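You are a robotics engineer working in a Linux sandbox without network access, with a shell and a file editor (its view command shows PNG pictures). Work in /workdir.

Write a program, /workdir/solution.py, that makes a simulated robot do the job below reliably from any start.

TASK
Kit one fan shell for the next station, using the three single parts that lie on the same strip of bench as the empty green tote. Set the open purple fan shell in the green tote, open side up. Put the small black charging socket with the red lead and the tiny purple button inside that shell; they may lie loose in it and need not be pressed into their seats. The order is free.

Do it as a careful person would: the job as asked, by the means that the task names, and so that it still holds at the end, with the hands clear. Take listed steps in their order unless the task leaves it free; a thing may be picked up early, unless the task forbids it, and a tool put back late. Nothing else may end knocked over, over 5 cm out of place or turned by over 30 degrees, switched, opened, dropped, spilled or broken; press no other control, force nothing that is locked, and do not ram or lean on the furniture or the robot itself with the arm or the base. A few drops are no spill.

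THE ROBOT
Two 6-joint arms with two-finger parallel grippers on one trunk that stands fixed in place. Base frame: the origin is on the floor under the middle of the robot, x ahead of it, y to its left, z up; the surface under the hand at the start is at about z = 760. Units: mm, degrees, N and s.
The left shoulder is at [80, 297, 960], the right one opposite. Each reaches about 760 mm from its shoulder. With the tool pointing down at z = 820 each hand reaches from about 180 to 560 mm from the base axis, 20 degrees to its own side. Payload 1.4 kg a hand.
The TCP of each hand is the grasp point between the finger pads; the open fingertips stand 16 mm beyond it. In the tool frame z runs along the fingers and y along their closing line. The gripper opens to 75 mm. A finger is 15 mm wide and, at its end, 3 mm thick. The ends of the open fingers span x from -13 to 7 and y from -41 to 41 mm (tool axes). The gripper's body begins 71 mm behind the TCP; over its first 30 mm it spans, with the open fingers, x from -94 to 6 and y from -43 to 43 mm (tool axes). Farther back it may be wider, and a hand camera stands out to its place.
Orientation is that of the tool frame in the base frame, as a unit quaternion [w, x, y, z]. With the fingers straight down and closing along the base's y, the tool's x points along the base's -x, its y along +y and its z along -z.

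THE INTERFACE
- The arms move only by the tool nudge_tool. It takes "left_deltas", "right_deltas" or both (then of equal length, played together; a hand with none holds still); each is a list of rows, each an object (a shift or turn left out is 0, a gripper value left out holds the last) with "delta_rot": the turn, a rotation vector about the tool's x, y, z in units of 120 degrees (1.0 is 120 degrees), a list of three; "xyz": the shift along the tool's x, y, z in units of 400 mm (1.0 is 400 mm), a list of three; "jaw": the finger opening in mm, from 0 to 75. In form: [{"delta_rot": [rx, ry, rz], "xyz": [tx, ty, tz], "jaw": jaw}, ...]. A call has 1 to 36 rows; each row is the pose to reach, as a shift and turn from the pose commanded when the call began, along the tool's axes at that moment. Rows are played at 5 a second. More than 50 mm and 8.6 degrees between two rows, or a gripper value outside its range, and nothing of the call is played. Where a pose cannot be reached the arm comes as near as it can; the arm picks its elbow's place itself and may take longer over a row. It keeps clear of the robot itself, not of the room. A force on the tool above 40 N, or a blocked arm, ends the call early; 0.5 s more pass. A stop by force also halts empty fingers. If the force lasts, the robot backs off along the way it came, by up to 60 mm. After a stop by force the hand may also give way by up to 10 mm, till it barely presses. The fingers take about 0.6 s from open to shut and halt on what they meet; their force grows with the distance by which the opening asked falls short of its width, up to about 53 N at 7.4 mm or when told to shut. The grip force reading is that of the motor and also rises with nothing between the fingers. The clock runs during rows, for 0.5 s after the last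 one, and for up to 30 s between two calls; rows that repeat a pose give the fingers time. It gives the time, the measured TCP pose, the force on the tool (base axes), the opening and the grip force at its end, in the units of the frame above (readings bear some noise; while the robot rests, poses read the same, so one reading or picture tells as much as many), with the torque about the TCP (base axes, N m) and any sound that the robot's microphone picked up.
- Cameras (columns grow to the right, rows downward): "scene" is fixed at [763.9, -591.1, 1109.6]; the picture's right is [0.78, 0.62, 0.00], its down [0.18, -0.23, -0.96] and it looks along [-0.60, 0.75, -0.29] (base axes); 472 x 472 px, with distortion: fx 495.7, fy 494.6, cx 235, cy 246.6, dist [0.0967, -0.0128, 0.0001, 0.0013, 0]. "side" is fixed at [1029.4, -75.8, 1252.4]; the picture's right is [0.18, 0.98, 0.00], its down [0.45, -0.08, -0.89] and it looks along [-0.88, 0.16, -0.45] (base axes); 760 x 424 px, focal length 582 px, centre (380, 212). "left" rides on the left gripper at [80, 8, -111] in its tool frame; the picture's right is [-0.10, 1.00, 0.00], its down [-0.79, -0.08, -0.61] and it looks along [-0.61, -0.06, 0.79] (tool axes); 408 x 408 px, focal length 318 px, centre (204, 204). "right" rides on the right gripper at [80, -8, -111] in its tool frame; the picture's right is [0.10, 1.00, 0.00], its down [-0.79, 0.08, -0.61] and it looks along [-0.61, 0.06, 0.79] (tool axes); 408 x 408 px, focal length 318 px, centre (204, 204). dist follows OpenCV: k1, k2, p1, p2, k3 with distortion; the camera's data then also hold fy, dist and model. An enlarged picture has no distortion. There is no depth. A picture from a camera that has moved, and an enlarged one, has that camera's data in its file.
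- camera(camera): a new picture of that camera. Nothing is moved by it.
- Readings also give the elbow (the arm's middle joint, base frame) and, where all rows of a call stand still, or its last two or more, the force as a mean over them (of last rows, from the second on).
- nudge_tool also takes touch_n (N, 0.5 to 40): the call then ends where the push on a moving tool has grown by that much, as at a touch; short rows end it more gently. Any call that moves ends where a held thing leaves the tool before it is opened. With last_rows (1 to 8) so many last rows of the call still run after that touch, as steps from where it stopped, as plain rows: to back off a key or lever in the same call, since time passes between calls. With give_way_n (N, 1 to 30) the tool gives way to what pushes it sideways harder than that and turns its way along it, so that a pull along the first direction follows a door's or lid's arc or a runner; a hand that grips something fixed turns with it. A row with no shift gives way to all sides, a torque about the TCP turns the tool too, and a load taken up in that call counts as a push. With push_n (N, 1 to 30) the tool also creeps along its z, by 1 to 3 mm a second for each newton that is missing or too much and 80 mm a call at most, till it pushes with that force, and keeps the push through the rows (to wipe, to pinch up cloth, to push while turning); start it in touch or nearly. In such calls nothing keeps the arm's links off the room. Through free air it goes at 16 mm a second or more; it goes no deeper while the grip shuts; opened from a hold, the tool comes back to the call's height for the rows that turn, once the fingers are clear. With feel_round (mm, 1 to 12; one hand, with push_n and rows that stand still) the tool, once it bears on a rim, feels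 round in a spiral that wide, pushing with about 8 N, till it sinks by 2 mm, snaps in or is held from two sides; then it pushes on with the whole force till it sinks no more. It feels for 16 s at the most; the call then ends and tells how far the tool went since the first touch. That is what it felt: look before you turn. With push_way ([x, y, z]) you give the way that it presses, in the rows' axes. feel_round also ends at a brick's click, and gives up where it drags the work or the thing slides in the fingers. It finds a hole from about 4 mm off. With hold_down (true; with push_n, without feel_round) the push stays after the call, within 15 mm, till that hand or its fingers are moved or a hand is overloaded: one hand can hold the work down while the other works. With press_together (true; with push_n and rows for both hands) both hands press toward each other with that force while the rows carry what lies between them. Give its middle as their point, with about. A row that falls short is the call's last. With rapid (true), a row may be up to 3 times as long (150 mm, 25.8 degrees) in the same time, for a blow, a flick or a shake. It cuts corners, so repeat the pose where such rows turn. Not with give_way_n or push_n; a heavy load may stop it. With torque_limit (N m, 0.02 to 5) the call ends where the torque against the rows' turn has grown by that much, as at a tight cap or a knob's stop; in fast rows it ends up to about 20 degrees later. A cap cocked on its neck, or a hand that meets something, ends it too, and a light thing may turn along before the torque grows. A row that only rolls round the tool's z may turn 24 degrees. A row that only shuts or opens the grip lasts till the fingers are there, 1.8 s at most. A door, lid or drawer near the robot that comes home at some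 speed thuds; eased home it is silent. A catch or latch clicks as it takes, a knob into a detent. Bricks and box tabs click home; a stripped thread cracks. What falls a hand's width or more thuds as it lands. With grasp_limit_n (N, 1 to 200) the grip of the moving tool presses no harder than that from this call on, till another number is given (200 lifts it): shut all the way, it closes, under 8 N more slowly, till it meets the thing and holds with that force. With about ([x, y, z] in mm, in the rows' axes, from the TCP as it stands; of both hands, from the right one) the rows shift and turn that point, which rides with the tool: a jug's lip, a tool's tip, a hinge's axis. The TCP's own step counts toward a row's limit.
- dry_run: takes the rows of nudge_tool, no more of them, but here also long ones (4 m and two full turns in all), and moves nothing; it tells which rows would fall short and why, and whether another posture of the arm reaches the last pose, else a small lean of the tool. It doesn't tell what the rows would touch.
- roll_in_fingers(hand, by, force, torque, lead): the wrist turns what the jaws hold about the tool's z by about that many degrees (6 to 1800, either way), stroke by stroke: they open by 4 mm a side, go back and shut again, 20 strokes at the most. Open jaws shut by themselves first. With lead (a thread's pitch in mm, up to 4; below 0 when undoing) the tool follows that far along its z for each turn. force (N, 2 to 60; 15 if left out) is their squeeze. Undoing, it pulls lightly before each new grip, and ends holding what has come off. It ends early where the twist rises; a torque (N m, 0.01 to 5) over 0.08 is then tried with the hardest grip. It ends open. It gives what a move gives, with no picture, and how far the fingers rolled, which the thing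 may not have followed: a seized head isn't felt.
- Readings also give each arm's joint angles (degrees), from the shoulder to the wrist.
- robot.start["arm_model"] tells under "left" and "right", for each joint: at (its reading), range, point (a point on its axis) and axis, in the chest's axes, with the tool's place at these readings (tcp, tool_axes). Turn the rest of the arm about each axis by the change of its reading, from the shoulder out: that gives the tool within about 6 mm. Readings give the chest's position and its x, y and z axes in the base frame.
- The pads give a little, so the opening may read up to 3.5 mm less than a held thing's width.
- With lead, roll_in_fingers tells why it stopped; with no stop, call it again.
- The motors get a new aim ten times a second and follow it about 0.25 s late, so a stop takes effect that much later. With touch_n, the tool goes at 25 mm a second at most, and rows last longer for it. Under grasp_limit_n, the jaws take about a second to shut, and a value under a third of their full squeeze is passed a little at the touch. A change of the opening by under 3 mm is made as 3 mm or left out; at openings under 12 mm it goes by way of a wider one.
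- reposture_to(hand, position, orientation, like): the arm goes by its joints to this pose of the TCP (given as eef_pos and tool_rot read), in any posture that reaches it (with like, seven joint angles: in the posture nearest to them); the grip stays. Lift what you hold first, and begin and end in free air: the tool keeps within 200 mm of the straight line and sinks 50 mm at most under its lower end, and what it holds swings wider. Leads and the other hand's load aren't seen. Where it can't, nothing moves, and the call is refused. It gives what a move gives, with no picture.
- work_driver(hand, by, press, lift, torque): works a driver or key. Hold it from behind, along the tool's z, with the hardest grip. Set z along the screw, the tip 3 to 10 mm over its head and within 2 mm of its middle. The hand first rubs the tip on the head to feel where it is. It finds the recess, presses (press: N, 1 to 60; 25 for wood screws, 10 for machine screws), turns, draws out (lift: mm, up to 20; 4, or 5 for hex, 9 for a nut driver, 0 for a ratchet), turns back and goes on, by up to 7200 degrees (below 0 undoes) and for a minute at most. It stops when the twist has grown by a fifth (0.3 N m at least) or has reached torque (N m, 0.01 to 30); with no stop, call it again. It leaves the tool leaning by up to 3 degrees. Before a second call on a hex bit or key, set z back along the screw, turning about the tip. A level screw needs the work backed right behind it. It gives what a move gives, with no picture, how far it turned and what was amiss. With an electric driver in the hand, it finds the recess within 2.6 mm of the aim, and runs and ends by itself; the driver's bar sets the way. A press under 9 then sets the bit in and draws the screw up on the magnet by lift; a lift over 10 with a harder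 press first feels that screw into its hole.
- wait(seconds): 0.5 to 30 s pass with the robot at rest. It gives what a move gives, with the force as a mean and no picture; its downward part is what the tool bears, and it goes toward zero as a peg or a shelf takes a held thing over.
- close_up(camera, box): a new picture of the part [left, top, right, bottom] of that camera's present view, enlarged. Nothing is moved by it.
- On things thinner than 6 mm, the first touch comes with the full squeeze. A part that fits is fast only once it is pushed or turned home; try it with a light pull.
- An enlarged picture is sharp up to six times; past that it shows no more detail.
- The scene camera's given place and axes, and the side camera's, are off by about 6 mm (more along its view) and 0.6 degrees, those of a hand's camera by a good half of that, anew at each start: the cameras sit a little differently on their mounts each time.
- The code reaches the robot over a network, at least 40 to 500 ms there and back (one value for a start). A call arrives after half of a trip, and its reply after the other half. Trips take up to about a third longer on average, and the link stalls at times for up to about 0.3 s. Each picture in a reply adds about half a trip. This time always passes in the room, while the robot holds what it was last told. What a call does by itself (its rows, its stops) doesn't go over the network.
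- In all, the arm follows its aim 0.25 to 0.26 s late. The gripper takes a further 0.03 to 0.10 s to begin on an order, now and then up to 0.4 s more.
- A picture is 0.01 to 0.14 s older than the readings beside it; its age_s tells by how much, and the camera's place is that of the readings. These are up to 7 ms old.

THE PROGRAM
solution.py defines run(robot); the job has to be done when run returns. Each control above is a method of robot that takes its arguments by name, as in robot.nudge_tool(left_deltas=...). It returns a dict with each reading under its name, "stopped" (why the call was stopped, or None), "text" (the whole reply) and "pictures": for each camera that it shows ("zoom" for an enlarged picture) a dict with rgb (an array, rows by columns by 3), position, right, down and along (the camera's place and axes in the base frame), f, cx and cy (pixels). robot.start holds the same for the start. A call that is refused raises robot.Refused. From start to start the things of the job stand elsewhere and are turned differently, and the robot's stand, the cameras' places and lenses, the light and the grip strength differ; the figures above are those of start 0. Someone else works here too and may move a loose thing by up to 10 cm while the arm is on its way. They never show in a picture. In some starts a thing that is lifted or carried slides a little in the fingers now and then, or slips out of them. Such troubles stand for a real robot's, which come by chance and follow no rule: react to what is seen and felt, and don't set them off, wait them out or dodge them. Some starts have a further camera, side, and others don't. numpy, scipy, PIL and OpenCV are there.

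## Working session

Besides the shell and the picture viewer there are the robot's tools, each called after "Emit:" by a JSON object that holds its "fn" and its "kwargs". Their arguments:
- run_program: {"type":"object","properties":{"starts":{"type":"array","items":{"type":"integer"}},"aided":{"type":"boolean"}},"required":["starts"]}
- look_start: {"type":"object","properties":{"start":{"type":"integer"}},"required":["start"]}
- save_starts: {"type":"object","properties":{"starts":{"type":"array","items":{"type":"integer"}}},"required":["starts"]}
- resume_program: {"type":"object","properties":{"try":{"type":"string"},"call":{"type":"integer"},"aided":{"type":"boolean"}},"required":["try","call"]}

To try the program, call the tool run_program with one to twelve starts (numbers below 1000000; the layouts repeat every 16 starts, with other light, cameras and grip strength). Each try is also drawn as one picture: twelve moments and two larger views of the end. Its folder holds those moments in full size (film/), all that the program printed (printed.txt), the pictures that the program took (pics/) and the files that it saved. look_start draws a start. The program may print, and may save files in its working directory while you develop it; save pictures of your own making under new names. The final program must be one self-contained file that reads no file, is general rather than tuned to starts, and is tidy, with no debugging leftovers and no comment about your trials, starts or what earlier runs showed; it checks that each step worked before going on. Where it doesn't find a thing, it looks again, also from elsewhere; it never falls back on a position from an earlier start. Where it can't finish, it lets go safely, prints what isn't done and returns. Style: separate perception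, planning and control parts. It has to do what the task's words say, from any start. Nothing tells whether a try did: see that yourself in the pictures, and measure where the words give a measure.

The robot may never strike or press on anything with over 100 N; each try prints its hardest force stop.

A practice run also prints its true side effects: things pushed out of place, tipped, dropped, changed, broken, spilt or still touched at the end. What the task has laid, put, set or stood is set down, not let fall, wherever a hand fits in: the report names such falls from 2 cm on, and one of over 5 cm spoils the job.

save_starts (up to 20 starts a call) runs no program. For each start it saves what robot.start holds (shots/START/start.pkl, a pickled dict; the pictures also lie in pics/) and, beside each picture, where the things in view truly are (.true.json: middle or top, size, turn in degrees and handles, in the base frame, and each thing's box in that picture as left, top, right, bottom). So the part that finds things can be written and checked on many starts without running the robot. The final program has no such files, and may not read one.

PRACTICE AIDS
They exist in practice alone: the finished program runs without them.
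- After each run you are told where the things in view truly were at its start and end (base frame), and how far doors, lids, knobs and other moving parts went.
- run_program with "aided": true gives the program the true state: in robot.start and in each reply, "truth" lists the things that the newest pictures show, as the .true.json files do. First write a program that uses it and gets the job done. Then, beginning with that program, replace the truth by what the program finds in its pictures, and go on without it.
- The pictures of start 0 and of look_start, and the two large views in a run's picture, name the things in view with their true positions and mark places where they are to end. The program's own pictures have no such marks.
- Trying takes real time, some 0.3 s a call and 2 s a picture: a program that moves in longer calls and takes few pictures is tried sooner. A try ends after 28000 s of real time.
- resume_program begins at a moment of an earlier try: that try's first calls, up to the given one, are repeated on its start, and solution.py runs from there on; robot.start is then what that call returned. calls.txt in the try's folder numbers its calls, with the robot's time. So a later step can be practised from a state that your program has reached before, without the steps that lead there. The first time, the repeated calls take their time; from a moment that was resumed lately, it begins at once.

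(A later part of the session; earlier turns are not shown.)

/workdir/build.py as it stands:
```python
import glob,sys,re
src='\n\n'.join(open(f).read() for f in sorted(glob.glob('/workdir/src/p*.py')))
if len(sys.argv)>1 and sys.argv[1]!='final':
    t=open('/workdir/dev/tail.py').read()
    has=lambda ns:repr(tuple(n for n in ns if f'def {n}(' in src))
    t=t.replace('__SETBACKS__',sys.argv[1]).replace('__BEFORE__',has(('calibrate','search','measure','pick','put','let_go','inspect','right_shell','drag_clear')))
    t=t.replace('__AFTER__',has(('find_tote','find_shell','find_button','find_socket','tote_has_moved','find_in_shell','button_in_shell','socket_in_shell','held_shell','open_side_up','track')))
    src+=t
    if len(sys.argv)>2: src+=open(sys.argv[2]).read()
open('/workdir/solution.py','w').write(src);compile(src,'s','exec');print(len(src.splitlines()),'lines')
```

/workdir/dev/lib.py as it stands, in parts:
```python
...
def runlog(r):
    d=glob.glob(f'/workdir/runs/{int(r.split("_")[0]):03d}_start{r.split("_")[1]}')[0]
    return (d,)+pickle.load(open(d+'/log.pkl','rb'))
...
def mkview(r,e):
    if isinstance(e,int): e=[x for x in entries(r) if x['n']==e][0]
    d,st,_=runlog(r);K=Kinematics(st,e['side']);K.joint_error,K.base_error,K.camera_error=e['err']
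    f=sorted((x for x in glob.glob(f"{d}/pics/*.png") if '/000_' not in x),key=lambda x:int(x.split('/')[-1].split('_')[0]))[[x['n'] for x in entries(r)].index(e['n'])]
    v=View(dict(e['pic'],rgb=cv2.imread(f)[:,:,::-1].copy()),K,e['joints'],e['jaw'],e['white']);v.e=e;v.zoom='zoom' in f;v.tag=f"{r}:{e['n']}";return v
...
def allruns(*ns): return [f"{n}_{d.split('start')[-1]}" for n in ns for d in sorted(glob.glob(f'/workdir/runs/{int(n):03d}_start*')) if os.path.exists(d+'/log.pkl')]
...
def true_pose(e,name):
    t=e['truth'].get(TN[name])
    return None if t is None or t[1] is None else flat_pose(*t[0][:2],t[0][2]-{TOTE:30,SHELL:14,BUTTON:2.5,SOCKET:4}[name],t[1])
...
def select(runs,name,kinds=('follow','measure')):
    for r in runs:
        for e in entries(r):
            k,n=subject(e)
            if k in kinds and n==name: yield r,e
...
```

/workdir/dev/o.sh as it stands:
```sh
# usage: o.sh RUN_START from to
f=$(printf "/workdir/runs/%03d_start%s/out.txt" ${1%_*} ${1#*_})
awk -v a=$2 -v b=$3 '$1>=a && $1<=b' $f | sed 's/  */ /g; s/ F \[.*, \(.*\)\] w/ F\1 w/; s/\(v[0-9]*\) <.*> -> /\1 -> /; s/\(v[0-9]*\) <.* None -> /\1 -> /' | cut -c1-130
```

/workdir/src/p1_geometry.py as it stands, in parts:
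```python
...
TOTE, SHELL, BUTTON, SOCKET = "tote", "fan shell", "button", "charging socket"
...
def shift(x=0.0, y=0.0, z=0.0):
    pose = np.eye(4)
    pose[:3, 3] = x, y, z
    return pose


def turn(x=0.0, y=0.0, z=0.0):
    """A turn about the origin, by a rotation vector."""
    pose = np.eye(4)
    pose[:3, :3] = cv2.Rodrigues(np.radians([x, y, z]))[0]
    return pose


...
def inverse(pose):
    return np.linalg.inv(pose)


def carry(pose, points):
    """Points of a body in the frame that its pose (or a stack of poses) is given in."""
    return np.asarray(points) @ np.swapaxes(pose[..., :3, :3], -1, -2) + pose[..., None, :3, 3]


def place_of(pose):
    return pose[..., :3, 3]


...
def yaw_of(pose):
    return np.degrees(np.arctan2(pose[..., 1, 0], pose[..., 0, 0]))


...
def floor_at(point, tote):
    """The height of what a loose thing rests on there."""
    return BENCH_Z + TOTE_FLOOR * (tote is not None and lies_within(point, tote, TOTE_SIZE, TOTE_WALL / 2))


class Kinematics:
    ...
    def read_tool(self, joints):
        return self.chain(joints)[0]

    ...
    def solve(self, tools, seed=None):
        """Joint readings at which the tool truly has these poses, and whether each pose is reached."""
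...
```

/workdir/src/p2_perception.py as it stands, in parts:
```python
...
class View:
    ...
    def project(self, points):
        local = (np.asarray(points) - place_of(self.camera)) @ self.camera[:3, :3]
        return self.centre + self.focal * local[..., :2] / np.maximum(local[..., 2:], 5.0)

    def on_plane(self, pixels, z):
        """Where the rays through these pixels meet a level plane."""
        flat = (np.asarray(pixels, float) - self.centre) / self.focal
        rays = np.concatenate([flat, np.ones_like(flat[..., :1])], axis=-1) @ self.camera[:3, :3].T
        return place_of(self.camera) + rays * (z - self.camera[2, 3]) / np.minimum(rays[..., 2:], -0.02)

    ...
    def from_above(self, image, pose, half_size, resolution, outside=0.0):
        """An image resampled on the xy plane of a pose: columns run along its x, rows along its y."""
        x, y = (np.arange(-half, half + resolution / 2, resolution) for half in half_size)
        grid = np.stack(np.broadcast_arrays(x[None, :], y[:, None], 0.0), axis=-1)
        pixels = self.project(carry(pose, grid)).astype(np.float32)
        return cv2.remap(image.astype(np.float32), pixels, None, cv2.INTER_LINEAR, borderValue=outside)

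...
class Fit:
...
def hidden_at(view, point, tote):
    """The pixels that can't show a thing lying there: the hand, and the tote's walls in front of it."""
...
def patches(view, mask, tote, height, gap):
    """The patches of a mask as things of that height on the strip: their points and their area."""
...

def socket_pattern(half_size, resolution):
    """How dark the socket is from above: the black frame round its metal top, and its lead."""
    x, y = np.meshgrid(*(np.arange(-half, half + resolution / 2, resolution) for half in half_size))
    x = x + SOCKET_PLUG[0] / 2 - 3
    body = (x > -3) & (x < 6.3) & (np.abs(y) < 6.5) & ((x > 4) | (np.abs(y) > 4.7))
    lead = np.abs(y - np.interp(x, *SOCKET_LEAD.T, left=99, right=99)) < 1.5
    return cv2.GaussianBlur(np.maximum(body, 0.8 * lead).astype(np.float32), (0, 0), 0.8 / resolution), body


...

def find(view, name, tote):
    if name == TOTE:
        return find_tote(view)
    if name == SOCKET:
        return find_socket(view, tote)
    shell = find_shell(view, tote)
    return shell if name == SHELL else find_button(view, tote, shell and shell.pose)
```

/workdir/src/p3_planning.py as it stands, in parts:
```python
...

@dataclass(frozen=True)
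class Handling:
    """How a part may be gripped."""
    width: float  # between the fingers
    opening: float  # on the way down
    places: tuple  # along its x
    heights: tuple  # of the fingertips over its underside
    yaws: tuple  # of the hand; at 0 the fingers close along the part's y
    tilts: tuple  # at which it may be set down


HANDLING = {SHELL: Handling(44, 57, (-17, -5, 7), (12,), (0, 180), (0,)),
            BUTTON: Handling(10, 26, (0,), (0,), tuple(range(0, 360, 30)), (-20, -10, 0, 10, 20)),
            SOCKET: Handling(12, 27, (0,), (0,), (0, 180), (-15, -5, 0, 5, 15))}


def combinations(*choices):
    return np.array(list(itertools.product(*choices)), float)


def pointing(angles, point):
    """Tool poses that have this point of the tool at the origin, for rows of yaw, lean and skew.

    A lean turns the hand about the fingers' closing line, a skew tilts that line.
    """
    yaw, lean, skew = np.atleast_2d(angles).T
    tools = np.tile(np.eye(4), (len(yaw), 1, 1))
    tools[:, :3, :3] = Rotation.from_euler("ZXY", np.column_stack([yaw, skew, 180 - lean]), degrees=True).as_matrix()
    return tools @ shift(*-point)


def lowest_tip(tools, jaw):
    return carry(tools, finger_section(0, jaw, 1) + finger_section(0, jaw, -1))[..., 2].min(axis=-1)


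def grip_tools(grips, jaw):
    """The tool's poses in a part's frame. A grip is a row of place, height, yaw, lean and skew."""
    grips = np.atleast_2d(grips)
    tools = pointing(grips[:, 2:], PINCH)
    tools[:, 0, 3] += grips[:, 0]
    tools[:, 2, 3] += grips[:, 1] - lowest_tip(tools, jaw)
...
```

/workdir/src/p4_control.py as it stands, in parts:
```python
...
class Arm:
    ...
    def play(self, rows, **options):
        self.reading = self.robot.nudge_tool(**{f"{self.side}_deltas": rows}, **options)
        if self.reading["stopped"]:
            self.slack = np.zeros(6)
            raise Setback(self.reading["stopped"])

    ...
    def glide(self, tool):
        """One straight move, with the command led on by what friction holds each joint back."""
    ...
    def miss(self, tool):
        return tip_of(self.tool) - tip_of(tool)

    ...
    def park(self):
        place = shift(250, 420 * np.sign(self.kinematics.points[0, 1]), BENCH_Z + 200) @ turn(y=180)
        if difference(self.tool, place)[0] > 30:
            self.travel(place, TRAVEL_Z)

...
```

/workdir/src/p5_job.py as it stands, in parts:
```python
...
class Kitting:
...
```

View /workdir/view/a.png

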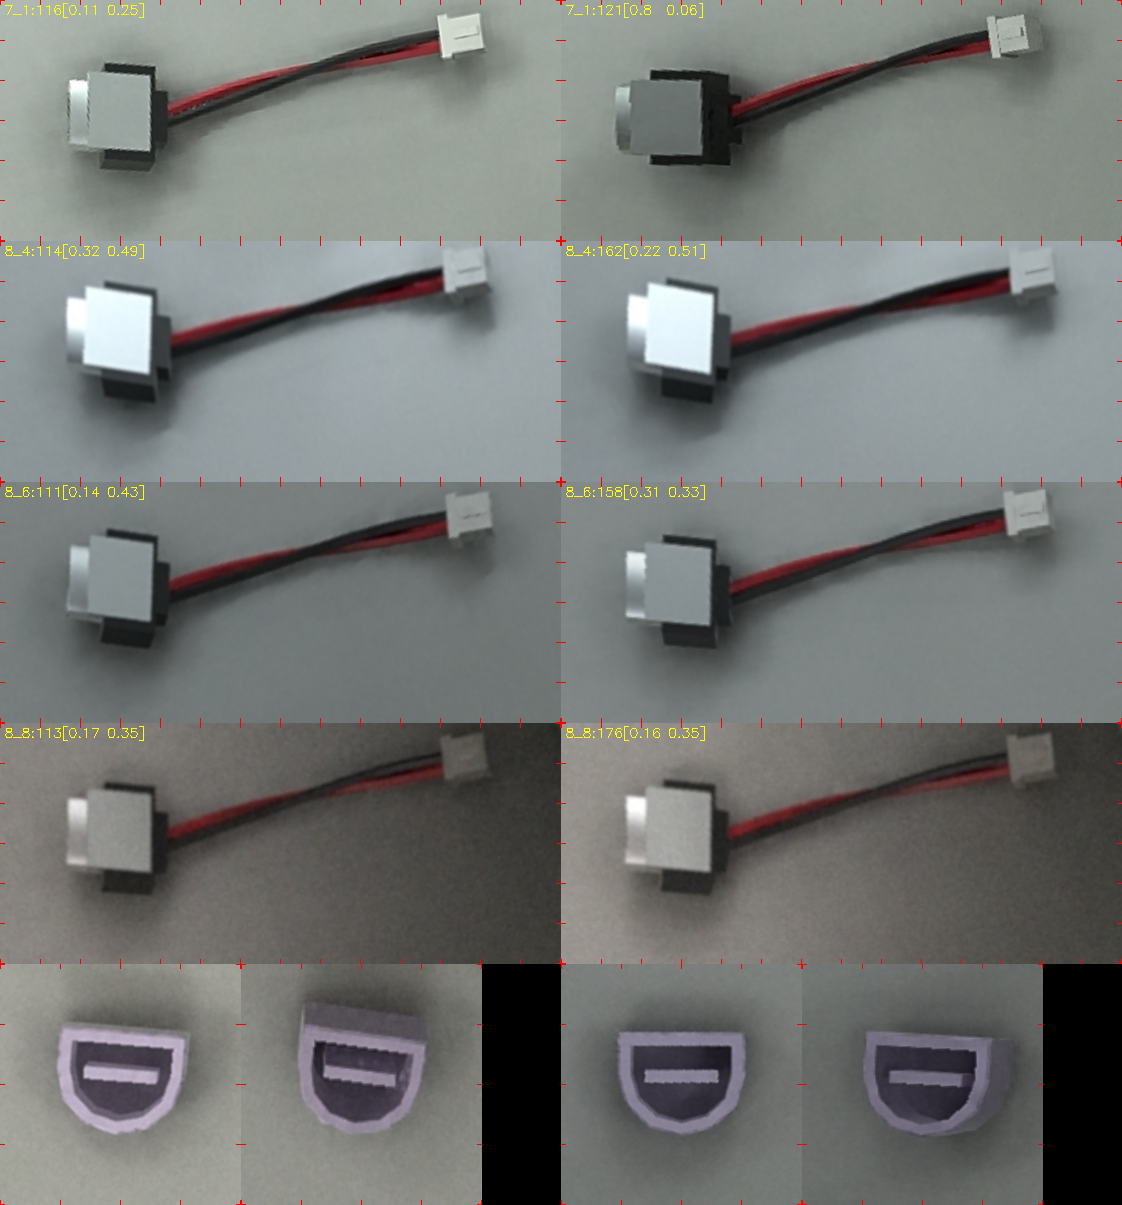

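```bash
cd /workdir && python - <<'E'
p='src/p2_perception.py';s=open(p).read()
a=s.index("def socket_pattern");b=s.index("def find(view")
s=s[:a]+'''@dataclass(frozen=True)
class Pattern:
    """The narrow light or dark lines by which a part is known from above."""
    middle: tuple  # in the part's frame
    radius: float
    polarity: int  # 1 for light lines, -1 for dark ones
    widest: float  # of its lines
    resolution: float
    strokes: list  # of strength, width (None fills the hull) and points; later ones cover earlier ones


def both_sides(strength, width, points):
    return [(strength, width, np.multiply(points, (1, sign, 1))) for sign in (1, -1)]


def box_corners(*spans):
    return list(itertools.product(*spans))


PATTERNS = {
    SHELL: Pattern((0, 0, 27), 66, 1, 4.5, 0.5, [
        *both_sides(1, 1.5, [(-51.7, 0, 27), (-51.7, 20, 27), (-50.2, 21.5, 27), (40, 21.5, 27), (45, 21.5, 25.8)]),
        *both_sides(1, 3.5, [(-47.3, 17, 27)] * 2),
        *both_sides(1, 1.5, [(30, 12.7, 14), (53.7, 12.7, 14), (53.7, 21, 14)])]),
    BUTTON: Pattern((0, 0, 5), 10, 1, 2.8, 0.25, [
        (1, 1.0, [(4.75, -3.7, 5), (4.6, -0.3, 5), (3.6, 2, 5), (1.9, 3.3, 5), (0, 3.7, 5), (-1.9, 3.3, 5),
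                  (-3.6, 2, 5), (-4.6, -0.3, 5), (-4.75, -3.7, 5), (4.75, -3.7, 5)]),
        (1, 1.0, [(-2.6, -0.6, 5), (2.6, -0.6, 5)])]),
    SOCKET: Pattern((18, 0, 3.5), 34, -1, 9, 0.5, [
        (1, None, box_corners((-2.3, 4.3), (-6, 6), (0.3, 6.5))),
        (1, None, box_corners((4, 6), (-3.3, 3.3), (1.5, 5.5))),
        (1, 2.0, [(6, -0.5, 3.5), (14, -3.5, 3.5), (24, -6.3, 3.5), (32, -8.3, 3.5), (39, -9.8, 3.5)]),
        (0, None, box_corners((-4.2, 3.6), (-4.5, 4.5), (7,)))])}


def match_pattern(view, name, middle, turns, reach, hidden):
    """The best fit of a part's pattern, turned by one of these rotations, within reach of a place for its middle."""
    pattern = PATTERNS[name]
    resolution, steps = pattern.resolution, int(reach / pattern.resolution)
    half_size = [pattern.radius + steps * resolution] * 2
    size = int(2 * pattern.radius / resolution) + 1
    seen = view.from_above(pattern.polarity * np.log(view.brightness + 15), shift(*middle), half_size, resolution)
    shown = view.from_above(~hidden, shift(*middle), half_size, resolution) > 0.99
    disc = cv2.getStructuringElement(cv2.MORPH_ELLIPSE, (int(pattern.widest / resolution) | 1,) * 2)
    lines = np.tanh(cv2.morphologyEx(seen, cv2.MORPH_TOPHAT, disc) / (0.3 if pattern.polarity > 0 else 0.7)) * shown
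    nearness = 1 - 0.08 * (np.linalg.norm(np.indices((2 * steps + 1,) * 2) - steps, axis=0) / steps) ** 2

    def attempt(rotation):
        pose, drawn = shift(*middle) @ rotation @ shift(*np.negative(pattern.middle)), np.zeros((size, size), np.uint8)
        for strength, width, points in pattern.strokes:
            flat = (view.on_plane(view.project(carry(pose, points)), middle[2]) - middle)[:, :2]
            cells = np.round(16 * (flat + pattern.radius) / resolution).astype(np.int32)
            if width is None:
                cv2.fillConvexPoly(drawn, cv2.convexHull(cells), 255 * strength, shift=4)
            else:
                cv2.polylines(drawn, [cells], False, 255 * strength, int(width / resolution) - 1, cv2.LINE_AA, 4)
        drawn = cv2.GaussianBlur(drawn / np.float32(255), (0, 0), 1.0)
        blurred = cv2.GaussianBlur(drawn, (0, 0), 0.35 * pattern.widest / resolution)
        _, score, _, cell = cv2.minMaxLoc(cv2.matchTemplate(lines, drawn - blurred, cv2.TM_CCORR) * nearness)
        return score, cell, pose, drawn, blurred

    _, (column, row), pose, drawn, blurred = max(map(attempt, turns), key=lambda found: found[0])
    window = np.s_[row:row + size, column:column + size]
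    judged = shown[window] & (blurred > 0.02)
    expected, found = (image[judged] - image[judged].sum() / max(judged.sum(), 1) for image in (drawn, lines[window]))
    likeness = expected @ found / (np.sqrt((expected @ expected) * (found @ found + 0.003 * len(found))) + 1e-6)
    pose = shift(*resolution * (np.array([column, row]) - steps)) @ pose
    return Fit(pose, likeness, 0, (drawn * shown[window]).sum() / drawn.sum(), None)


def match_turned(view, name, pose, angles, reach, hidden):
    """The best fit of a part's pattern near a pose, turned from it by one of these angles."""
    rotation = shift(*-place_of(pose)) @ pose
    return match_pattern(view, name, carry(pose, [PATTERNS[name].middle])[0],
                         [turn(z=angle) @ rotation for angle in angles], reach, hidden)


def find_socket(view, tote):
    """The socket, as a dark pattern along a red lead. Its x runs towards the lead; it may lie either way up."""
    fits = []
    for points, area in itertools.islice(patches(view, view.red, tote, PATTERNS[SOCKET].middle[2], 20), 3):
        if 3 < area < 400:
            middle = points.mean(axis=0)
            hidden = hidden_at(view, middle, tote)
            for way_up in (1, -1):
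                turns = [turn(z=yaw) @ np.diag([1, way_up, 1, 1]) for yaw in range(0, 360, 4)]
                rough = match_pattern(view, SOCKET, middle, turns, 20, hidden)
                fits.append(match_turned(view, SOCKET, rough.pose, range(-3, 4), 2, hidden))
    return max((fit for fit in fits if fit.match > 0.3), key=lambda fit: fit.match * fit.shown, default=None)


'''+s[b:]
open(p,'w').write(s)
E
cat > dev/t12.py <<'E'
from lib import *
name={'s':SHELL,'b':BUTTON,'k':SOCKET}[sys.argv[1]]
def err(f,t,per=360): return (place_of(f.pose)-place_of(t))[:2].round().astype(int).tolist(),round((yaw_of(f.pose)-yaw_of(t)+180)%360-180),int(100*f.match),int(100*f.shown)
for r in allruns(7,8):
  out=[]
  for _,e in list(select([r],name,('follow','measure','search')))[:22]:
    v=mkview(r,e);t=true_pose(e,name);tote=e['poses'][TOTE]
    if name==SOCKET:
        f=find_socket(v,tote)
    else:
        if not v.zoom: continue
        t[2,3]=floor_at(place_of(t),tote)
        f=match_turned(v,name,t,[a+b for a in range(-6,7,1) for b in(0,180)] if name==SHELL else range(0,360,10),14,hidden_at(v,place_of(t),tote))
    out.append(f"{e['n']}{'z' if v.zoom else ''}:"+('-' if f is None else '{0[0]},{0[1]}/{1} m{2} s{3}'.format(*err(f,t))))
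  print(r,' | '.join(out[:13]))
E
time python dev/t12.py s; python dev/t12.py b; time python dev/t12.py k
```

```text
7_1 29z:-2,0/1 m66 s100 | 32z:-2,-3/-179 m85 s19 | 36z:-2,-2/1 m63 s100 | 39z:1,0/1 m59 s100 | 41z:1,0/1 m51 s100 | 65z:-3,0/2 m78 s97 | 85z:-14,-14/-6 m0 s0 | 91z:0,-1/1 m74 s83 | 93z:2,0/1 m72 s67 | 108z:-4,-2/1 m80 s99 | 130z:-14,-14/-6 m0 s0 | 138z:-14,-14/-6 m0 s0 | 146z:-14,-14/-6 m0 s0
8_2 35z:1,1/2 m63 s99 | 39z:4,-2/2 m65 s100 | 41z:1,-3/2 m48 s99 | 70z:-5,-4/3 m76 s100 | 97z:-14,-14/-6 m0 s0 | 103z:0,-4/3 m75 s82 | 105z:2,-2/3 m74 s67 | 126z:0,-8/4 m64 s100 | 149z:-14,-14/-6 m0 s0 | 155z:1,2/1 m83 s78 | 157z:2,3/1 m77 s71 | 171z:1,3/1 m77 s100
8_3 29z:-2,0/-3 m58 s100 | 32z:-1,0/-2 m48 s100 | 34z:-2,0/-2 m32 s100 | 56z:0,-2/-2 m74 s100 | 82z:-4,6/-2 m0 s0 | 88z:2,-2/-2 m76 s83 | 90z:4,0/-2 m71 s69 | 102z:1,-4/-2 m77 s100 | 129z:-14,-14/-6 m0 s0 | 188z:-14,-14/-6 m0 s0 | 247z:-14,-14/-6 m0 s0 | 307z:-14,-14/-6 m0 s0
8_4 29z:-2,-2/-4 m52 s100 | 32z:2,2/-4 m41 s94 | 34z:0,3/-5 m32 s99 | 58z:-2,-3/-3 m70 s100 | 78z:-14,-14/-6 m0 s0 | 84z:0,-5/-3 m71 s82 | 86z:2,-4/-3 m65 s68 | 100z:-1,-4/-3 m76 s100 | 128z:-14,-14/-6 m0 s0 | 138z:-14,-14/-6 m0 s0 | 144z:-2,6/2 m82 s54 | 146z:0,4/1 m74 s35 | 177z:-14,-14/-6 m0 s0
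8_5 27z:-3,1/0 m55 s100 | 30z:-2,1/1 m55 s100 | 32z:-2,2/1 m45 s100 | 55z:3,-8/0 m80 s100 | 83z:-14,-14/-6 m0 s0 | 89z:8,-12/-1 m38 s81 | 122z:-14,-14/-6 m0 s0 | 128z:2,-10/0 m79 s79 | 130z:2,-6/0 m69 s74 | 146z:6,-12/0 m71 s100
8_6 29z:-3,0/-3 m60 s100 | 32z:0,-1/-4 m54 s100 | 34z:0,0/-3 m44 s100 | 54z:0,-4/-5 m76 s100 | 79z:-14,-14/-6 m0 s0 | 85z:0,-4/-4 m77 s82 | 87z:2,-2/-4 m76 s69 | 101z:0,-4/-4 m74 s100 | 128z:-14,-14/-6 m0 s0 | 134z:-6,2/1 m82 s57 | 138z:-6,2/1 m75 s84 | 141z:-4,2/1 m71 s62 | 143z:-6,3/1 m64 s36
8_7 29z:-3,0/-1 m65 s100 | 32z:1,2/-1 m55 s100 | 34z:0,1/-1 m41 s100 | 56z:-2,-2/0 m71 s100 | 81z:-14,-14/-6 m0 s0 | 102z:-14,-14/-6 m0 s0 | 110z:-14,-14/-6 m0 s0 | 116z:-14,-14/-6 m0 s0 | 141z:-14,-14/-6 m0 s0 | 147z:-2,-5/-1 m64 s80 | 149z:-2,-5/-1 m62 s69 | 165z:0,-2/0 m73 s100 | 190z:1,1/-174 m0 s0
8_8 32z:-3,2/2 m55 s99 | 35z:-2,2/2 m46 s99 | 37z:-3,3/2 m35 s100 | 59z:-2,0/3 m66 s100 | 79z:-14,-14/-6 m0 s0 | 85z:-2,-2/2 m64 s84 | 87z:-1,-2/2 m66 s69 | 103z:-1,-1/2 m70 s100 | 128z:-14,-14/-6 m0 s0 | 137z:-14,-14/-6 m0 s0 | 146z:-14,-14/-6 m0 s0 | 152z:2,6/0 m75 s76 | 156z:0,6/0 m81 s96
8_9 29z:-3,-1/-3 m36 s95 | 32z:-2,0/-2 m62 s82 | 36z:8,2/-2 m65 s100 | 39z:2,3/-2 m65 s100 | 41z:1,2/-2 m45 s100 | 70z:6,-2/-2 m78 s100 | 89z:-14,-14/-6 m0 s0 | 95z:2,-4/-1 m68 s86 | 98z:2,-3/-1 m67 s69 | 114z:3,0/-1 m72 s100
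7_1 70z:-2,-1/0 m87 s100 | 73z:-1,1/0 m83 s100 | 75z:-2,3/0 m79 s100
8_2 79z:-2,1/0 m90 s100 | 82z:-3,2/0 m86 s100 | 86z:-3,2/0 m85 s100
8_3 69z:-2,-1/0 m90 s100 | 72z:-2,-4/0 m86 s100 | 74z:-3,-6/0 m78 s100
8_4 63z:-3,-1/0 m80 s100 | 66z:-2,0/0 m81 s100 | 68z:-2,2/0 m77 s100
8_5 61z:-2,1/0 m79 s100 | 64z:-2,-2/0 m81 s100 | 68z:-1,2/0 m78 s100 | 71z:1,4/0 m84 s100 | 73z:-1,5/0 m74 s100 | 108z:0,0/0 m77 s100 | 111z:1,0/0 m84 s100 | 113z:0,2/0 m78 s100
8_6 64z:-7,4/0 m73 s100 | 68z:-3,-2/0 m76 s100 | 70z:-3,-3/0 m82 s100
8_7 64z:2,10/0 m73 s100 | 68z:-4,-3/0 m84 s100 | 70z:-3,-3/0 m81 s100 | 88z:-4,-2/0 m90 s100 | 91z:0,-3/0 m83 s100 | 94z:0,-2/0 m83 s100 | 127z:-4,1/0 m89 s100 | 130z:-2,-1/0 m82 s100 | 132z:-2,0/0 m80 s100
8_8 64z:-4,0/0 m91 s100 | 67z:-2,1/0 m84 s100 | 70z:-2,3/0 m79 s100
8_9 75z:-4,1/0 m89 s100 | 78z:-3,1/0 m84 s100 | 80z:-3,-1/0 m78 s100
7_1 111:- | 113:-6,2/1 m87 s100 | 115:-7,-1/1 m88 s100 | 116z:-7,0/1 m84 s100 | 119z:-5,4/1 m87 s100 | 121z:-7,6/1 m84 s100
8_2 130:- | 132:-20,44/149 m77 s81 | 134:-3,1/1 m87 s100 | 135z:-3,1/1 m85 s100 | 138z:-4,0/0 m89 s100 | 140z:-4,1/1 m87 s100
8_3 104:-6,-13/-3 m82 s71 | 106:4,-14/-2 m85 s100 | 107z:4,-13/-1 m81 s100 | 111z:-5,3/3 m91 s89 | 114:-3,3/4 m87 s100 | 115z:-3,3/4 m84 s100 | 118z:-4,1/3 m89 s100 | 120z:-5,3/3 m86 s100 | 173:-2,4/3 m88 s100 | 174z:-2,4/4 m85 s100 | 177z:-3,1/3 m88 s100 | 179z:-3,2/4 m86 s100 | 232:-2,4/3 m87 s100
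8_4 103:- | 105:- | 108:- | 111:-8,7/1 m75 s100 | 113:-3,6/1 m82 s100 | 114z:-3,6/1 m80 s100 | 117z:2,4/2 m72 s100 | 119z:2,3/1 m74 s100 | 161:1,4/1 m81 s100 | 162z:1,5/1 m79 s100 | 165z:2,5/2 m68 s100 | 167z:2,5/2 m72 s100 | 199:0,3/0 m81 s100
8_5 149:- | 151:- | 154:- | 157:-8,-5/-2 m80 s83 | 159:-5,-1/-2 m88 s86 | 160z:-4,-1/-1 m88 s89 | 163z:- | 166:-5,1/-1 m90 s72 | 167z:-5,1/0 m89 s75 | 169:-4,0/-1 m89 s73 | 170z:-4,0/1 m89 s75 | 172:-4,-1/-1 m88 s95 | 173z:-4,0/-1 m89 s96
8_6 103:-30,31/-177 m56 s73 | 105:- | 108:-6,5/1 m81 s100 | 110:-13,1/1 m86 s100 | 111z:-2,4/2 m83 s100 | 114z:-1,4/1 m77 s100 | 117z:-1,2/0 m73 s100 | 157:-2,0/2 m86 s100 | 158z:-3,0/2 m85 s100 | 161z:-1,1/1 m77 s100 | 163z:-2,3/1 m74 s100 | 194:-2,2/1 m84 s100 | 195z:-2,2/1 m82 s100
8_7 167:0,-3/-27 m72 s42 | 169:- | 172:-4,0/0 m81 s100 | 174:-3,2/0 m86 s100 | 175z:-3,3/0 m87 s100 | 178z:-1,5/0 m89 s100 | 180z:-2,5/0 m87 s100
8_8 107:- | 110:-1,5/-1 m83 s100 | 112:-2,3/-1 m84 s100 | 113z:-2,3/-1 m84 s100 | 116z:3,2/-1 m77 s100 | 118z:4,0/-1 m80 s100 | 175:2,4/-1 m84 s100 | 176z:2,4/-1 m84 s100 | 179z:1,4/-1 m88 s90 | 181z:0,4/0 m90 s83
8_9 117:- | 119:-21,61/-178 m89 s33 | 122:- | 125:-5,4/2 m78 s100 | 127:-2,2/3 m83 s100 | 128z:-2,2/3 m85 s100 | 131z:4,2/3 m68 s100 | 134:-1,-1/1 m82 s100 | 135z:-1,-1/3 m86 s100 | 138z:4,1/1 m68 s100 | 141:-1,0/3 m84 s100 | 142z:-1,0/3 m86 s100 | 145z:4,1/1 m68 s100
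real	0m12.621s
user	0m16.345s
sys	0m0.831s

real	0m37.575s
user	0m37.207s
sys	0m0.544s
```

```bash
cd /workdir && bash dev/o.sh 8_3 155 178; grep -H calib runs/008*/out.txt | grep -v ">>\|joints" | cut -d' ' -f1,4- | sed 's/runs.008_start//; s/  */ /g'; bash dev/o.sh 8_7 100 116 | grep "TRUE\|button\| g "
```

```text
 157.0 g 103 l [377.5 42.6 931. ] miss [-0.1 0.4 -2.9] F1.0 w 75.0
 157.0 find_socket v104 -> Fit(<[485.2, -208.6, 760.0] y127 t0> m0.73 o0.23 s0.75)
 160.2 g 105 l [ 424.7 -134.8 855.5] miss [-2. -1.6 -0.6] F-1.7 w 75.0
 160.2 tote_has_moved v106 -> False
 160.2 find_socket v106 -> Fit(<[495.0, -209.7, 760.0] y128 t0> m0.78 o0.56 s1.00)
 160.2 find_socket v107 -> Fit(<[494.5, -209.1, 760.0] y128 t0> m0.75 o0.71 s1.00)
 160.2 choose_grip -> [0.0, 0.0, 180.0, 15.0, 0.0]
 166.5 g 108 l [250. 420. 945.] miss [ 2.3 -0.7 -8.7] F-3.9 w 75.0
 166.5 >> pick charging socket [0.0, 0.0, 180.0, 15.0, 0.0]
 169.7 g 109 r [ 494.1 -208.6 842. ] miss [ 0.1 1.5 -2.6] F-0.3 w 75.0
 169.7 tote_has_moved v110 -> False
 169.7 find_socket v111 -> Fit(<[486.4, -192.9, 760.0] y133 t0> m0.81 o0.62 s0.78)
 169.7 !! SETBACK 111 the charging socket isn't where it was
 169.7 >> let_go 
 171.6 jaw 112 75.0 -> 75.0 0.1
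 171.6 >> measure charging socket
 174.9 g 113 r [ 460.7 -181.9 851.9] miss [ 0.1 1.5 -0.9] F-0.1 w 75.0
 174.9 tote_has_moved v114 -> False
 174.9 find_socket v114 -> Fit(<[488.0, -192.3, 760.0] y133 t0> m0.82 o0.40 s1.00)
 174.9 find_socket v115 -> Fit(<[487.9, -192.6, 760.0] y133 t0> m0.80 o0.48 s1.00)
 174.9 choose_grip -> [0.0, 0.0, 180.0, 15.0, 0.0]
 174.9 >> pick charging socket [0.0, 0.0, 180.0, 15.0, 0.0]
2/out.txt: left [ 0. 0.4 0.4 5.3 -1. 4.4] [25. 6.3 -0.1] [-2.3 0.6 1.5]
2/out.txt: right [-0. -0.1 -0.1 -2.4 0.8 -0.8] [-10.7 3. 0.1] [ 6.4 -0.1 -7.7]
3/out.txt: left [-0. -0.7 -0.1 0.3 0.4 2.3] [-0.6 0.7 -3.9] [ 3.5 2.8 -0.3]
3/out.txt: right [ 0. -0. -0.2 -2.2 0.2 -1.6] [-10.6 2.1 -0. ] [ 3.6 -3.9 2.4]
4/out.txt: left [ 0. 0.2 0.3 -1.7 -0.7 -2.4] [-4.6 0.3 3.6] [ 1.1 -0.1 -0.5]
4/out.txt: right [-0. 0.2 -0. -3.5 -0.7 -6.1] [-14.7 2.7 2.3] [0.1 2.2 4.9]
5/out.txt: left [ 0. 0.3 1.1 2.1 -0.8 -0.1] [15.5 2.1 3.7] [ 1.3 3.2 -8.4]
5/out.txt: right [ 0. 0.4 0.2 0.8 0. -1.3] [5.4 1.1 3.1] [ 2. 4.4 -1. ]
6/out.txt: left [ 0. -0.2 -0.2 -0.9 1.4 -2.8] [-5.5 -6.1 -1. ] [-1.7 0.7 4.3]
6/out.txt: right [ 0. 0.3 -0.4 -5.4 -0.6 -3. ] [-24.8 0.7 2.2] [-3.7 -0.6 5.1]
7/out.txt: left [ 0. 0.6 0.5 1.2 0.5 -3.7] [ 9.1 -4.2 3.5] [-3.2 -1.7 1. ]
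7/out.txt: right [ 0. -0.3 0.3 1.8 0.7 -2.5] [ 8.7 3.9 -2.8] [ 3.9 0.8 -3.2]
8/out.txt: left [-0. 0.5 0.2 0.6 0.4 1.2] [ 4.2 -0.3 2.8] [-1.5 -0.8 -7. ]
8/out.txt: right [ 0. -0.1 0.2 4.1 1.9 -4.7] [17.9 8.9 -2.6] [ 0.9 3. -2.4]
9/out.txt: left [-0. 0.2 0. -3.4 -0.3 0.3] [-14. 1.4 2. ] [ 1.1 0.1 -4.4]
9/out.txt: right [ 0. 0.1 0.1 -0.5 0.9 -2.1] [-1.6 4.3 -0. ] [1. 1.1 1.9]
 102.7 g 62 r [289.1 179.4 864. ] miss [-2.6 2. 3.5] F-1.6 w 74.9
 102.7 find_button v63 -> Fit(<[319.6, 240.9, 760.0] y-9 t0> m0.74 o0.60 s1.19)
 102.7 find_button v64 -> Fit(<[318.6, 240.6, 760.0] y66 t0> m0.94 o0.89 s1.03)
 112.0 g 65 r [ 250. -420. 945.] miss [-1.8 0.4 -2.8] F-2.0 w 74.9
 112.0 >> pick button [0.0, 0.0, 0.0, 0.0, 0.0]
 115.1 g 66 l [318. 239.2 842. ] miss [-2.9 -1.1 -1.9] F0.8 w 74.9
 115.1 find_button v68 -> Fit(<[312.8, 227.1, 760.0] y64 t0> m0.83 o0.85 s1.03)
```

```bash
cd /workdir && cat > dev/t13.py <<'E'
from lib import *
R=[]
for r in allruns(*sys.argv[1:]):
    G=[e for e in runlog(r)[2] if e['kind']=='glide']
    for s in('left','right'):
        g=[e for e in G if e['side']==s]
        for a,b in zip(g,g[1:]):
            d=b['goal']-b['q0']
            if abs(d).max()>8 or max(abs(a['F'][2]),abs(b['F'][2]))>3.5 or (b['caller']=='touch_down' and b['miss'][2]>1.5) or (a['caller']=='touch_down' and b['caller']!='touch_down'): continue
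            R.append((d,b['s0'],b['q1']-b['goal'],abs(a['goal']-a['q0']).max()>8,b['miss']))
print(len(R),np.std([x[4] for x in R],0))
for j in range(6):
    A=np.array([(d[j],s[j],e[j],big) for d,s,e,big,_ in R]);d,s,e,big=A.T;sg=np.sign(d)
    def st(m): return f"n{m.sum():3d} {np.mean((e*sg)[m]):+.2f}±{np.std((e*sg)[m]):.2f}" if m.sum()>2 else '-'
    mv=abs(d)>.1
    print(j,'idle',st(~mv),'| same+',st(mv&(sg*s>0)&(d>0)),'same-',st(mv&(sg*s>0)&(d<0)),'| rev+',st(mv&(sg*s<0)&(d>0)),'rev-',st(mv&(sg*s<0)&(d<0)),'| big same',st((abs(d)>1.5)&(sg*s>0)),'small same',st(mv&(abs(d)<.8)&(sg*s>0)))
E
python dev/t13.py 7 8; python - <<'E'
import sys;sys.path.insert(0,'dev')
from lib import *
for e in runlog('8_7')[2]:
    if e['kind']=='glide' and 89<=e['n']<=107: print(e['n'],'d',(e['goal']-e['q0'])[1:4].round(2),'s0',e['s0'][1:4].round(2),'err',(e['q1']-e['goal'])[1:4].round(2),e['miss'].round(1),e['F'])
E
```

```text
469 [1.93749241 1.86735473 2.19151913]
0 idle n272 -0.00±0.08 | same+ n 41 -0.01±0.17 same- n 39 -0.20±1.00 | rev+ n 57 +0.12±0.09 rev- n 60 +0.10±0.11 | big same n  3 -3.00±2.10 small same n 72 +0.01±0.12
1 idle n 51 -0.13±0.27 | same+ n224 +0.11±0.49 same- n 50 +0.01±0.35 | rev+ n 77 -0.06±0.33 rev- n 67 -0.05±0.54 | big same n 67 +0.01±0.81 small same n178 +0.12±0.24
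2 idle n 62 -0.09±0.28 | same+ n200 +0.05±0.42 same- n 94 -0.19±1.17 | rev+ n 62 +0.31±0.44 rev- n 51 +0.18±0.53 | big same n 96 -0.12±1.18 small same n144 +0.08±0.32
3 idle n 39 +0.06±0.24 | same+ n 82 -0.36±1.15 same- n207 +0.03±0.39 | rev+ n 40 +0.10±0.38 rev- n101 +0.12±0.33 | big same n113 -0.28±1.04 small same n121 +0.08±0.30
4 idle n156 -0.02±0.13 | same+ n 40 -0.02±0.20 same- n 34 -0.20±0.69 | rev+ n131 +0.24±0.21 rev- n108 +0.23±0.20 | big same n  6 -1.23±1.16 small same n 64 +0.02±0.16
5 idle n207 -0.00±0.13 | same+ n 61 -0.00±0.22 same- n 64 +0.05±0.19 | rev+ n 73 +0.03±0.14 rev- n 64 +0.15±0.19 | big same - small same n119 +0.03±0.20
89 d [-38.34  45.11 -32.24] s0 [ 0.12 -0.27  0.29] err [-0.14  0.32 -0.2 ] [-0.7 -0.  -0.4] [2.9, -0.8, -0.5]
92 d [  8.05   3.99 -12.02] s0 [-0.66  0.18 -0.1 ] err [ 0.35  0.65 -0.46] [-3.9  0.4 -3.8] [0.0, -0.9, 2.8]
93 d [-0.35 -0.65  0.46] s0 [ 0.45 -0.15  0.16] err [ 0.23 -0.09  0.41] [-1.6  1.2 -0.4] [-0.6, -0.3, -2.1]
96 d [ 4.36  1.89 -6.13] s0 [-0.8  -0.41 -0.11] err [0.39 0.9  0.06] [-8.3  2.8 -4.2] [0.5, -1.6, 1.7]
97 d [-0.39 -0.9  -0.06] s0 [ 0.41 -0.4  -0.3 ] err [-0.12 -0.04  0.18] [0.3 0.5 0.9] [1.1, -0.7, -3.7]
98 d [ 0.53  0.17 -0.73] s0 [-0.68 -0.46 -0.3 ] err [ 0.5   0.55 -0.25] [-4.5  1.6 -3.9] [0.7, 0.2, 3.2]
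99 d [ 0.9  -0.12 -1.59] s0 [ 0.3  -0.05 -0.05] err [0.67 0.22 0.2 ] [-4.1  2.3 -3.2] [-2.8, 1.0, 2.8]
100 d [ 0.64  0.13 -1.86] s0 [ 0.13 -0.5  -0.3 ] err [-0.38 -0.16  1.64] [-4.3  2.1  2.3] [-2.2, 0.8, 9.9]
101 d [ 0.64  0.16 -0.8 ] s0 [ 0.8  0.5 -0.3] err [-0.59 -0.15  0.74] [0.1 0.2 2.8] [-4.0, 0.7, 13.3]
103 d [-1.87 -0.31  1.07] s0 [ 0.8  0.5 -0.3] err [ 1.47  0.11 -1.5 ] [ 0.1 -0.7 -6.5] [-0.7, 0.1, -2.2]
104 d [-1.47 -0.11  1.5 ] s0 [-0.8 -0.5  0.3] err [-0.2   0.11 -1.18] [ 4.8 -2.2  0.5] [0.7, 0.3, -2.6]
105 d [ 0.2  -0.11  1.18] s0 [-0.6 -0.5  0.3] err [ 0.34 -0.19 -0.11] [ 0.9 -0.4 -0.7] [-0.9, 0.1, 1.7]
106 d [ 0.42  0.42 -0.88] s0 [ 0.46 -0.31  0.3 ] err [-0.01  0.66 -0.32] [-3.8  1.  -2. ] [-0.3, -0.8, 2.3]
107 d [ 1.06 -0.38 -1.01] s0 [ 0.8  -0.16  0.02] err [-0.35  0.05  1.03] [-3.6  1.8  1.3] [-4.3, 0.7, 5.5]
```

```bash
cd /workdir && cat > dev/x1.py <<'E'

def _run(robot):
    job=Kitting(robot);job.arms[1].park();a=job.arms[0];K=a.kinematics;rng=np.random.default_rng(1);D=[]
    LAG=np.array([0.2,0.75,0.4,0.27,0.38,0.27])
    def gl(tool,mode,tag):
        goal=K.solve(tool)[0];q=a.joints;d=goal-q;lead=np.where(abs(d)>.1,np.sign(d)*LAG,a.slack)
        pr={0:[1,1],1:[.5,.8,.95,1],2:[.3,.55,.72,.84,.92,.97,1],3:list(np.linspace(0,1,11)[1:])}[mode]
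        c=np.array([q+a.slack+(d+lead-a.slack)*p for p in [0]+pr]);P=K.read_tool(c)
        a.play([{"xyz":(place_of(p)/400).tolist(),"delta_rot":(Rotation.from_matrix(p[:3,:3]).as_rotvec(degrees=True)/120).tolist()} for p in inverse(P[0])@P[1:]])
        D.append((tag,mode,d,a.slack.copy(),a.joints-goal,a.miss(tool),a.reading['left_contact_force']))
        a.slack=np.clip(c[-1]-a.joints,-LAG,LAG)
    for loc,(x,y,yaw) in enumerate([(315,230,60),(500,280,0)]):
        T=shift(x,y,850)@turn(z=yaw)@turn(y=180)
        for mode in (0,1,2,3):
            for rep in range(2):
                a.glide(shift(z=70)@T);gl(shift(z=30)@T,mode,(loc,'d40'));gl(shift(z=12)@T,mode,(loc,'d18'))
                t=shift(*rng.uniform(-3,3,2),12)@T;gl(t,mode,(loc,'fix'));gl(shift(z=-12)@t,mode,(loc,'d12'));gl(shift(z=-15)@t,mode,(loc,'d3'))
    pickle.dump(D,open('D.pkl','wb'))
E
python build.py 5 dev/x1.py
```

```text
1410 lines
```

Emit:
{"fn": "run_program", "kwargs": {"starts": [7,4], "aided": true}}

```text
start 7: the program ran to its end; ended at 88 s after 49 calls; force stops 0; side effects: none; picture: runs/009_start7/film.png
truly, at the start (base frame, mm): fan shell middle [413.0, 342.0, 774.0], turned -94.0 degrees; passed tote middle [354.0, 41.0, 790.0], turned -145.0 degrees; charging socket middle [441.0, -146.0, 764.0], turned 130.0 degrees; small button middle [316.0, 230.0, 762.0], turned 67.0 degrees; socket lead middle [426.0, -117.0, 763.0], turned to -0.0 degrees (shut 0.0, open 105.0); marker pen middle [365.0, 500.0, 769.0], turned 90.0 degrees; kitchen scale middle [385.0, -300.0, 769.0], turned -90.0 degrees; kitchen scale tare button middle [299.0, -355.0, 779.0], slid to -0.0 (shut 0.0, open 2.0)
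truly, at the end (base frame, mm): fan shell middle [413.0, 342.0, 774.0], turned -94.0 degrees; passed tote middle [354.0, 41.0, 790.0], turned -145.0 degrees; charging socket middle [441.0, -146.0, 764.0], turned 130.0 degrees; small button middle [316.0, 230.0, 762.0], turned 67.0 degrees; kitchen scale tare button middle [299.0, -355.0, 779.0], slid to -0.0 (shut 0.0, open 2.0); counting dish middle [320.0, -472.0, 775.0], turned 93.0 degrees; kitchen scale middle [385.0, -300.0, 769.0], turned -90.0 degrees; marker pen middle [365.0, 500.0, 769.0], turned 90.0 degrees; third left spares cabinet drawer middle [450.0, -616.0, 841.0], slid to 0.0 (shut 0.0, open 109.0); bottom left spares cabinet drawer middle [450.0, -616.0, 783.0], slid to 0.0 (shut 0.0, open 109.0); socket lead middle [426.0, -117.0, 763.0], turned to -0.0 degrees (shut 0.0, open 105.0); top drawer unit drawer middle [356.0, -580.0, 560.0], slid to 0.0 (shut 0.0, open 165.0)
truly, parts that move: socket lead turns from 0 (shut) to 105 (open) degrees: -0 at the start, -0 to -0 on the way, -0 at the end; kitchen scale tare button slides from 0 (shut) to 2 (open) mm: -0 at the start, -0 to -0 on the way, -0 at the end; third left spares cabinet drawer slides from 0 (shut) to 109 (open) mm: 0 at the start, 0 to 0 on the way, 0 at the end; bottom left spares cabinet drawer slides from 0 (shut) to 109 (open) mm: 0 at the start, 0 to 0 on the way, 0 at the end; top drawer unit drawer slides from 0 (shut) to 165 (open) mm: 0 at the start, 0 to 0 on the way, 0 at the end
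Traceback (most recent call last):
  File "solution.py", line 1386, in run
    try: _run(_Proxy(robot))
         ~~~~^^^^^^^^^^^^^^^
  File "solution.py", line 1408, in _run
    a.glide(shift(z=70)@T);gl(shift(z=30)@T,mode,(loc,'d40'));gl(shift(z=12)@T,mode,(loc,'d18'))
    ~~~~~~~^^^^^^^^^^^^^^^
  File "solution.py", line 1364, in _glide
    try: return _gl(s,tool,*a,**k)
                ~~~^^^^^^^^^^^^^^^
  File "solution.py", line 1006, in glide
    raise Setback(f"the {self.side} arm can't reach {np.round(tip_of(tool))}")
<run_path>.Setback: the left arm can't reach [500. 280. 905.]

start 4: the program ran to its end; ended at 87 s after 49 calls; force stops 0; side effects: none; picture: runs/009_start4/film.png
truly, at the start (base frame, mm): fan shell middle [557.0, 216.0, 774.0], turned 134.0 degrees; passed tote middle [449.0, 25.0, 790.0], turned 13.0 degrees; charging socket middle [541.0, -196.0, 764.0], turned 130.0 degrees; small button middle [423.0, 324.0, 762.0], turned -12.0 degrees; marker pen middle [465.0, 450.0, 769.0], turned 90.0 degrees; socket lead middle [526.0, -167.0, 763.0], turned to -0.0 degrees (shut 0.0, open 105.0); kitchen scale middle [485.0, -350.0, 769.0], turned -90.0 degrees; kitchen scale tare button middle [399.0, -405.0, 779.0], slid to -0.0 (shut 0.0, open 2.0)
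truly, at the end (base frame, mm): fan shell middle [557.0, 216.0, 774.0], turned 134.0 degrees; passed tote middle [449.0, 25.0, 790.0], turned 13.0 degrees; charging socket middle [541.0, -196.0, 764.0], turned 130.0 degrees; small button middle [423.0, 324.0, 762.0], turned -12.0 degrees; kitchen scale tare button middle [399.0, -405.0, 779.0], slid to -0.0 (shut 0.0, open 2.0); counting dish middle [420.0, -522.0, 775.0], turned 93.0 degrees; marker pen middle [465.0, 450.0, 769.0], turned 90.0 degrees; kitchen scale middle [485.0, -350.0, 769.0], turned -90.0 degrees; bottom left spares cabinet drawer middle [550.0, -666.0, 783.0], slid to 0.0 (shut 0.0, open 109.0); socket lead middle [526.0, -167.0, 763.0], turned to -0.0 degrees (shut 0.0, open 105.0)
truly, parts that move: socket lead turns from 0 (shut) to 105 (open) degrees: -0 at the start, -0 to -0 on the way, -0 at the end; kitchen scale tare button slides from 0 (shut) to 2 (open) mm: -0 at the start, -0 to -0 on the way, -0 at the end; bottom left spares cabinet drawer slides from 0 (shut) to 109 (open) mm: 0 at the start, 0 to 0 on the way, 0 at the end
Traceback (most recent call last):
  File "solution.py", line 1386, in run
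    try: _run(_Proxy(robot))
         ~~~~^^^^^^^^^^^^^^^
  File "solution.py", line 1408, in _run
    a.glide(shift(z=70)@T);gl(shift(z=30)@T,mode,(loc,'d40'));gl(shift(z=12)@T,mode,(loc,'d18'))
    ~~~~~~~^^^^^^^^^^^^^^^
  File "solution.py", line 1364, in _glide
    try: return _gl(s,tool,*a,**k)
                ~~~^^^^^^^^^^^^^^^
  File "solution.py", line 1006, in glide
    raise Setback(f"the {self.side} arm can't reach {np.round(tip_of(tool))}")
<run_path>.Setback: the left arm can't reach [500. 280. 905.]
```

```bash
cd /workdir && python - <<'E'
import pickle,glob,numpy as np
np.set_printoptions(suppress=True,linewidth=200)
D=sum([pickle.load(open(f,'rb')) for f in glob.glob('runs/009*/D.pkl')],[])
for m in range(4):
    print(m,*[f"{k}: xy{np.sqrt(np.mean([d[5][:2]@d[5][:2] for d in D if d[1]==m and d[0][1]==k])):.1f} z{np.mean([d[5][2] for d in D if d[1]==m and d[0][1]==k]):+.1f}±{np.std([d[5][2] for d in D if d[1]==m and d[0][1]==k]):.1f}" for k in('d40','d18','fix','d12','d3')])
    E=np.array([d[4]*np.sign(d[2]) for d in D if d[1]==m]);mv=np.array([abs(d[2])>.1 for d in D if d[1]==m]);rev=np.array([d[2]*d[3]<0 for d in D if d[1]==m])
    for nm,k in(('same',mv&~rev),('rev',mv&rev)): X=np.where(k,E,np.nan);print('    ',nm,np.nanmean(X,0).round(2),np.nanstd(X,0).round(2))
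E
```

```text
0 d40: xynan z+nan±nan d18: xynan z+nan±nan fix: xynan z+nan±nan d12: xynan z+nan±nan d3: xynan z+nan±nan
numpy/_core/fromnumeric.py:3860: RuntimeWarning: Mean of empty slice.
  return _methods._mean(a, axis=axis, dtype=dtype,
numpy/_core/_methods.py:144: RuntimeWarning: invalid value encountered in scalar divide
  ret = ret.dtype.type(ret / rcount)
numpy/_core/_methods.py:222: RuntimeWarning: Degrees of freedom <= 0 for slice
  ret = _var(a, axis=axis, dtype=dtype, out=out, ddof=ddof,
numpy/_core/_methods.py:180: RuntimeWarning: invalid value encountered in divide
  arrmean = um.true_divide(arrmean, div, out=arrmean,
numpy/_core/_methods.py:214: RuntimeWarning: invalid value encountered in scalar divide
  ret = ret.dtype.type(ret / rcount)
Traceback (most recent call last):
  File "<stdin>", line 7, in <module>
TypeError: ufunc 'invert' not supported for the input types, and the inputs could not be safely coerced to any supported types according to the casting rule ''safe''
```

```bash
cd /workdir && sed -i 's/turn(z=yaw)@turn(y=180)/turn(z=yaw)@turn(y=180-16*loc)/' dev/x1.py && python build.py 5 dev/x1.py
```

```text
1410 lines
```

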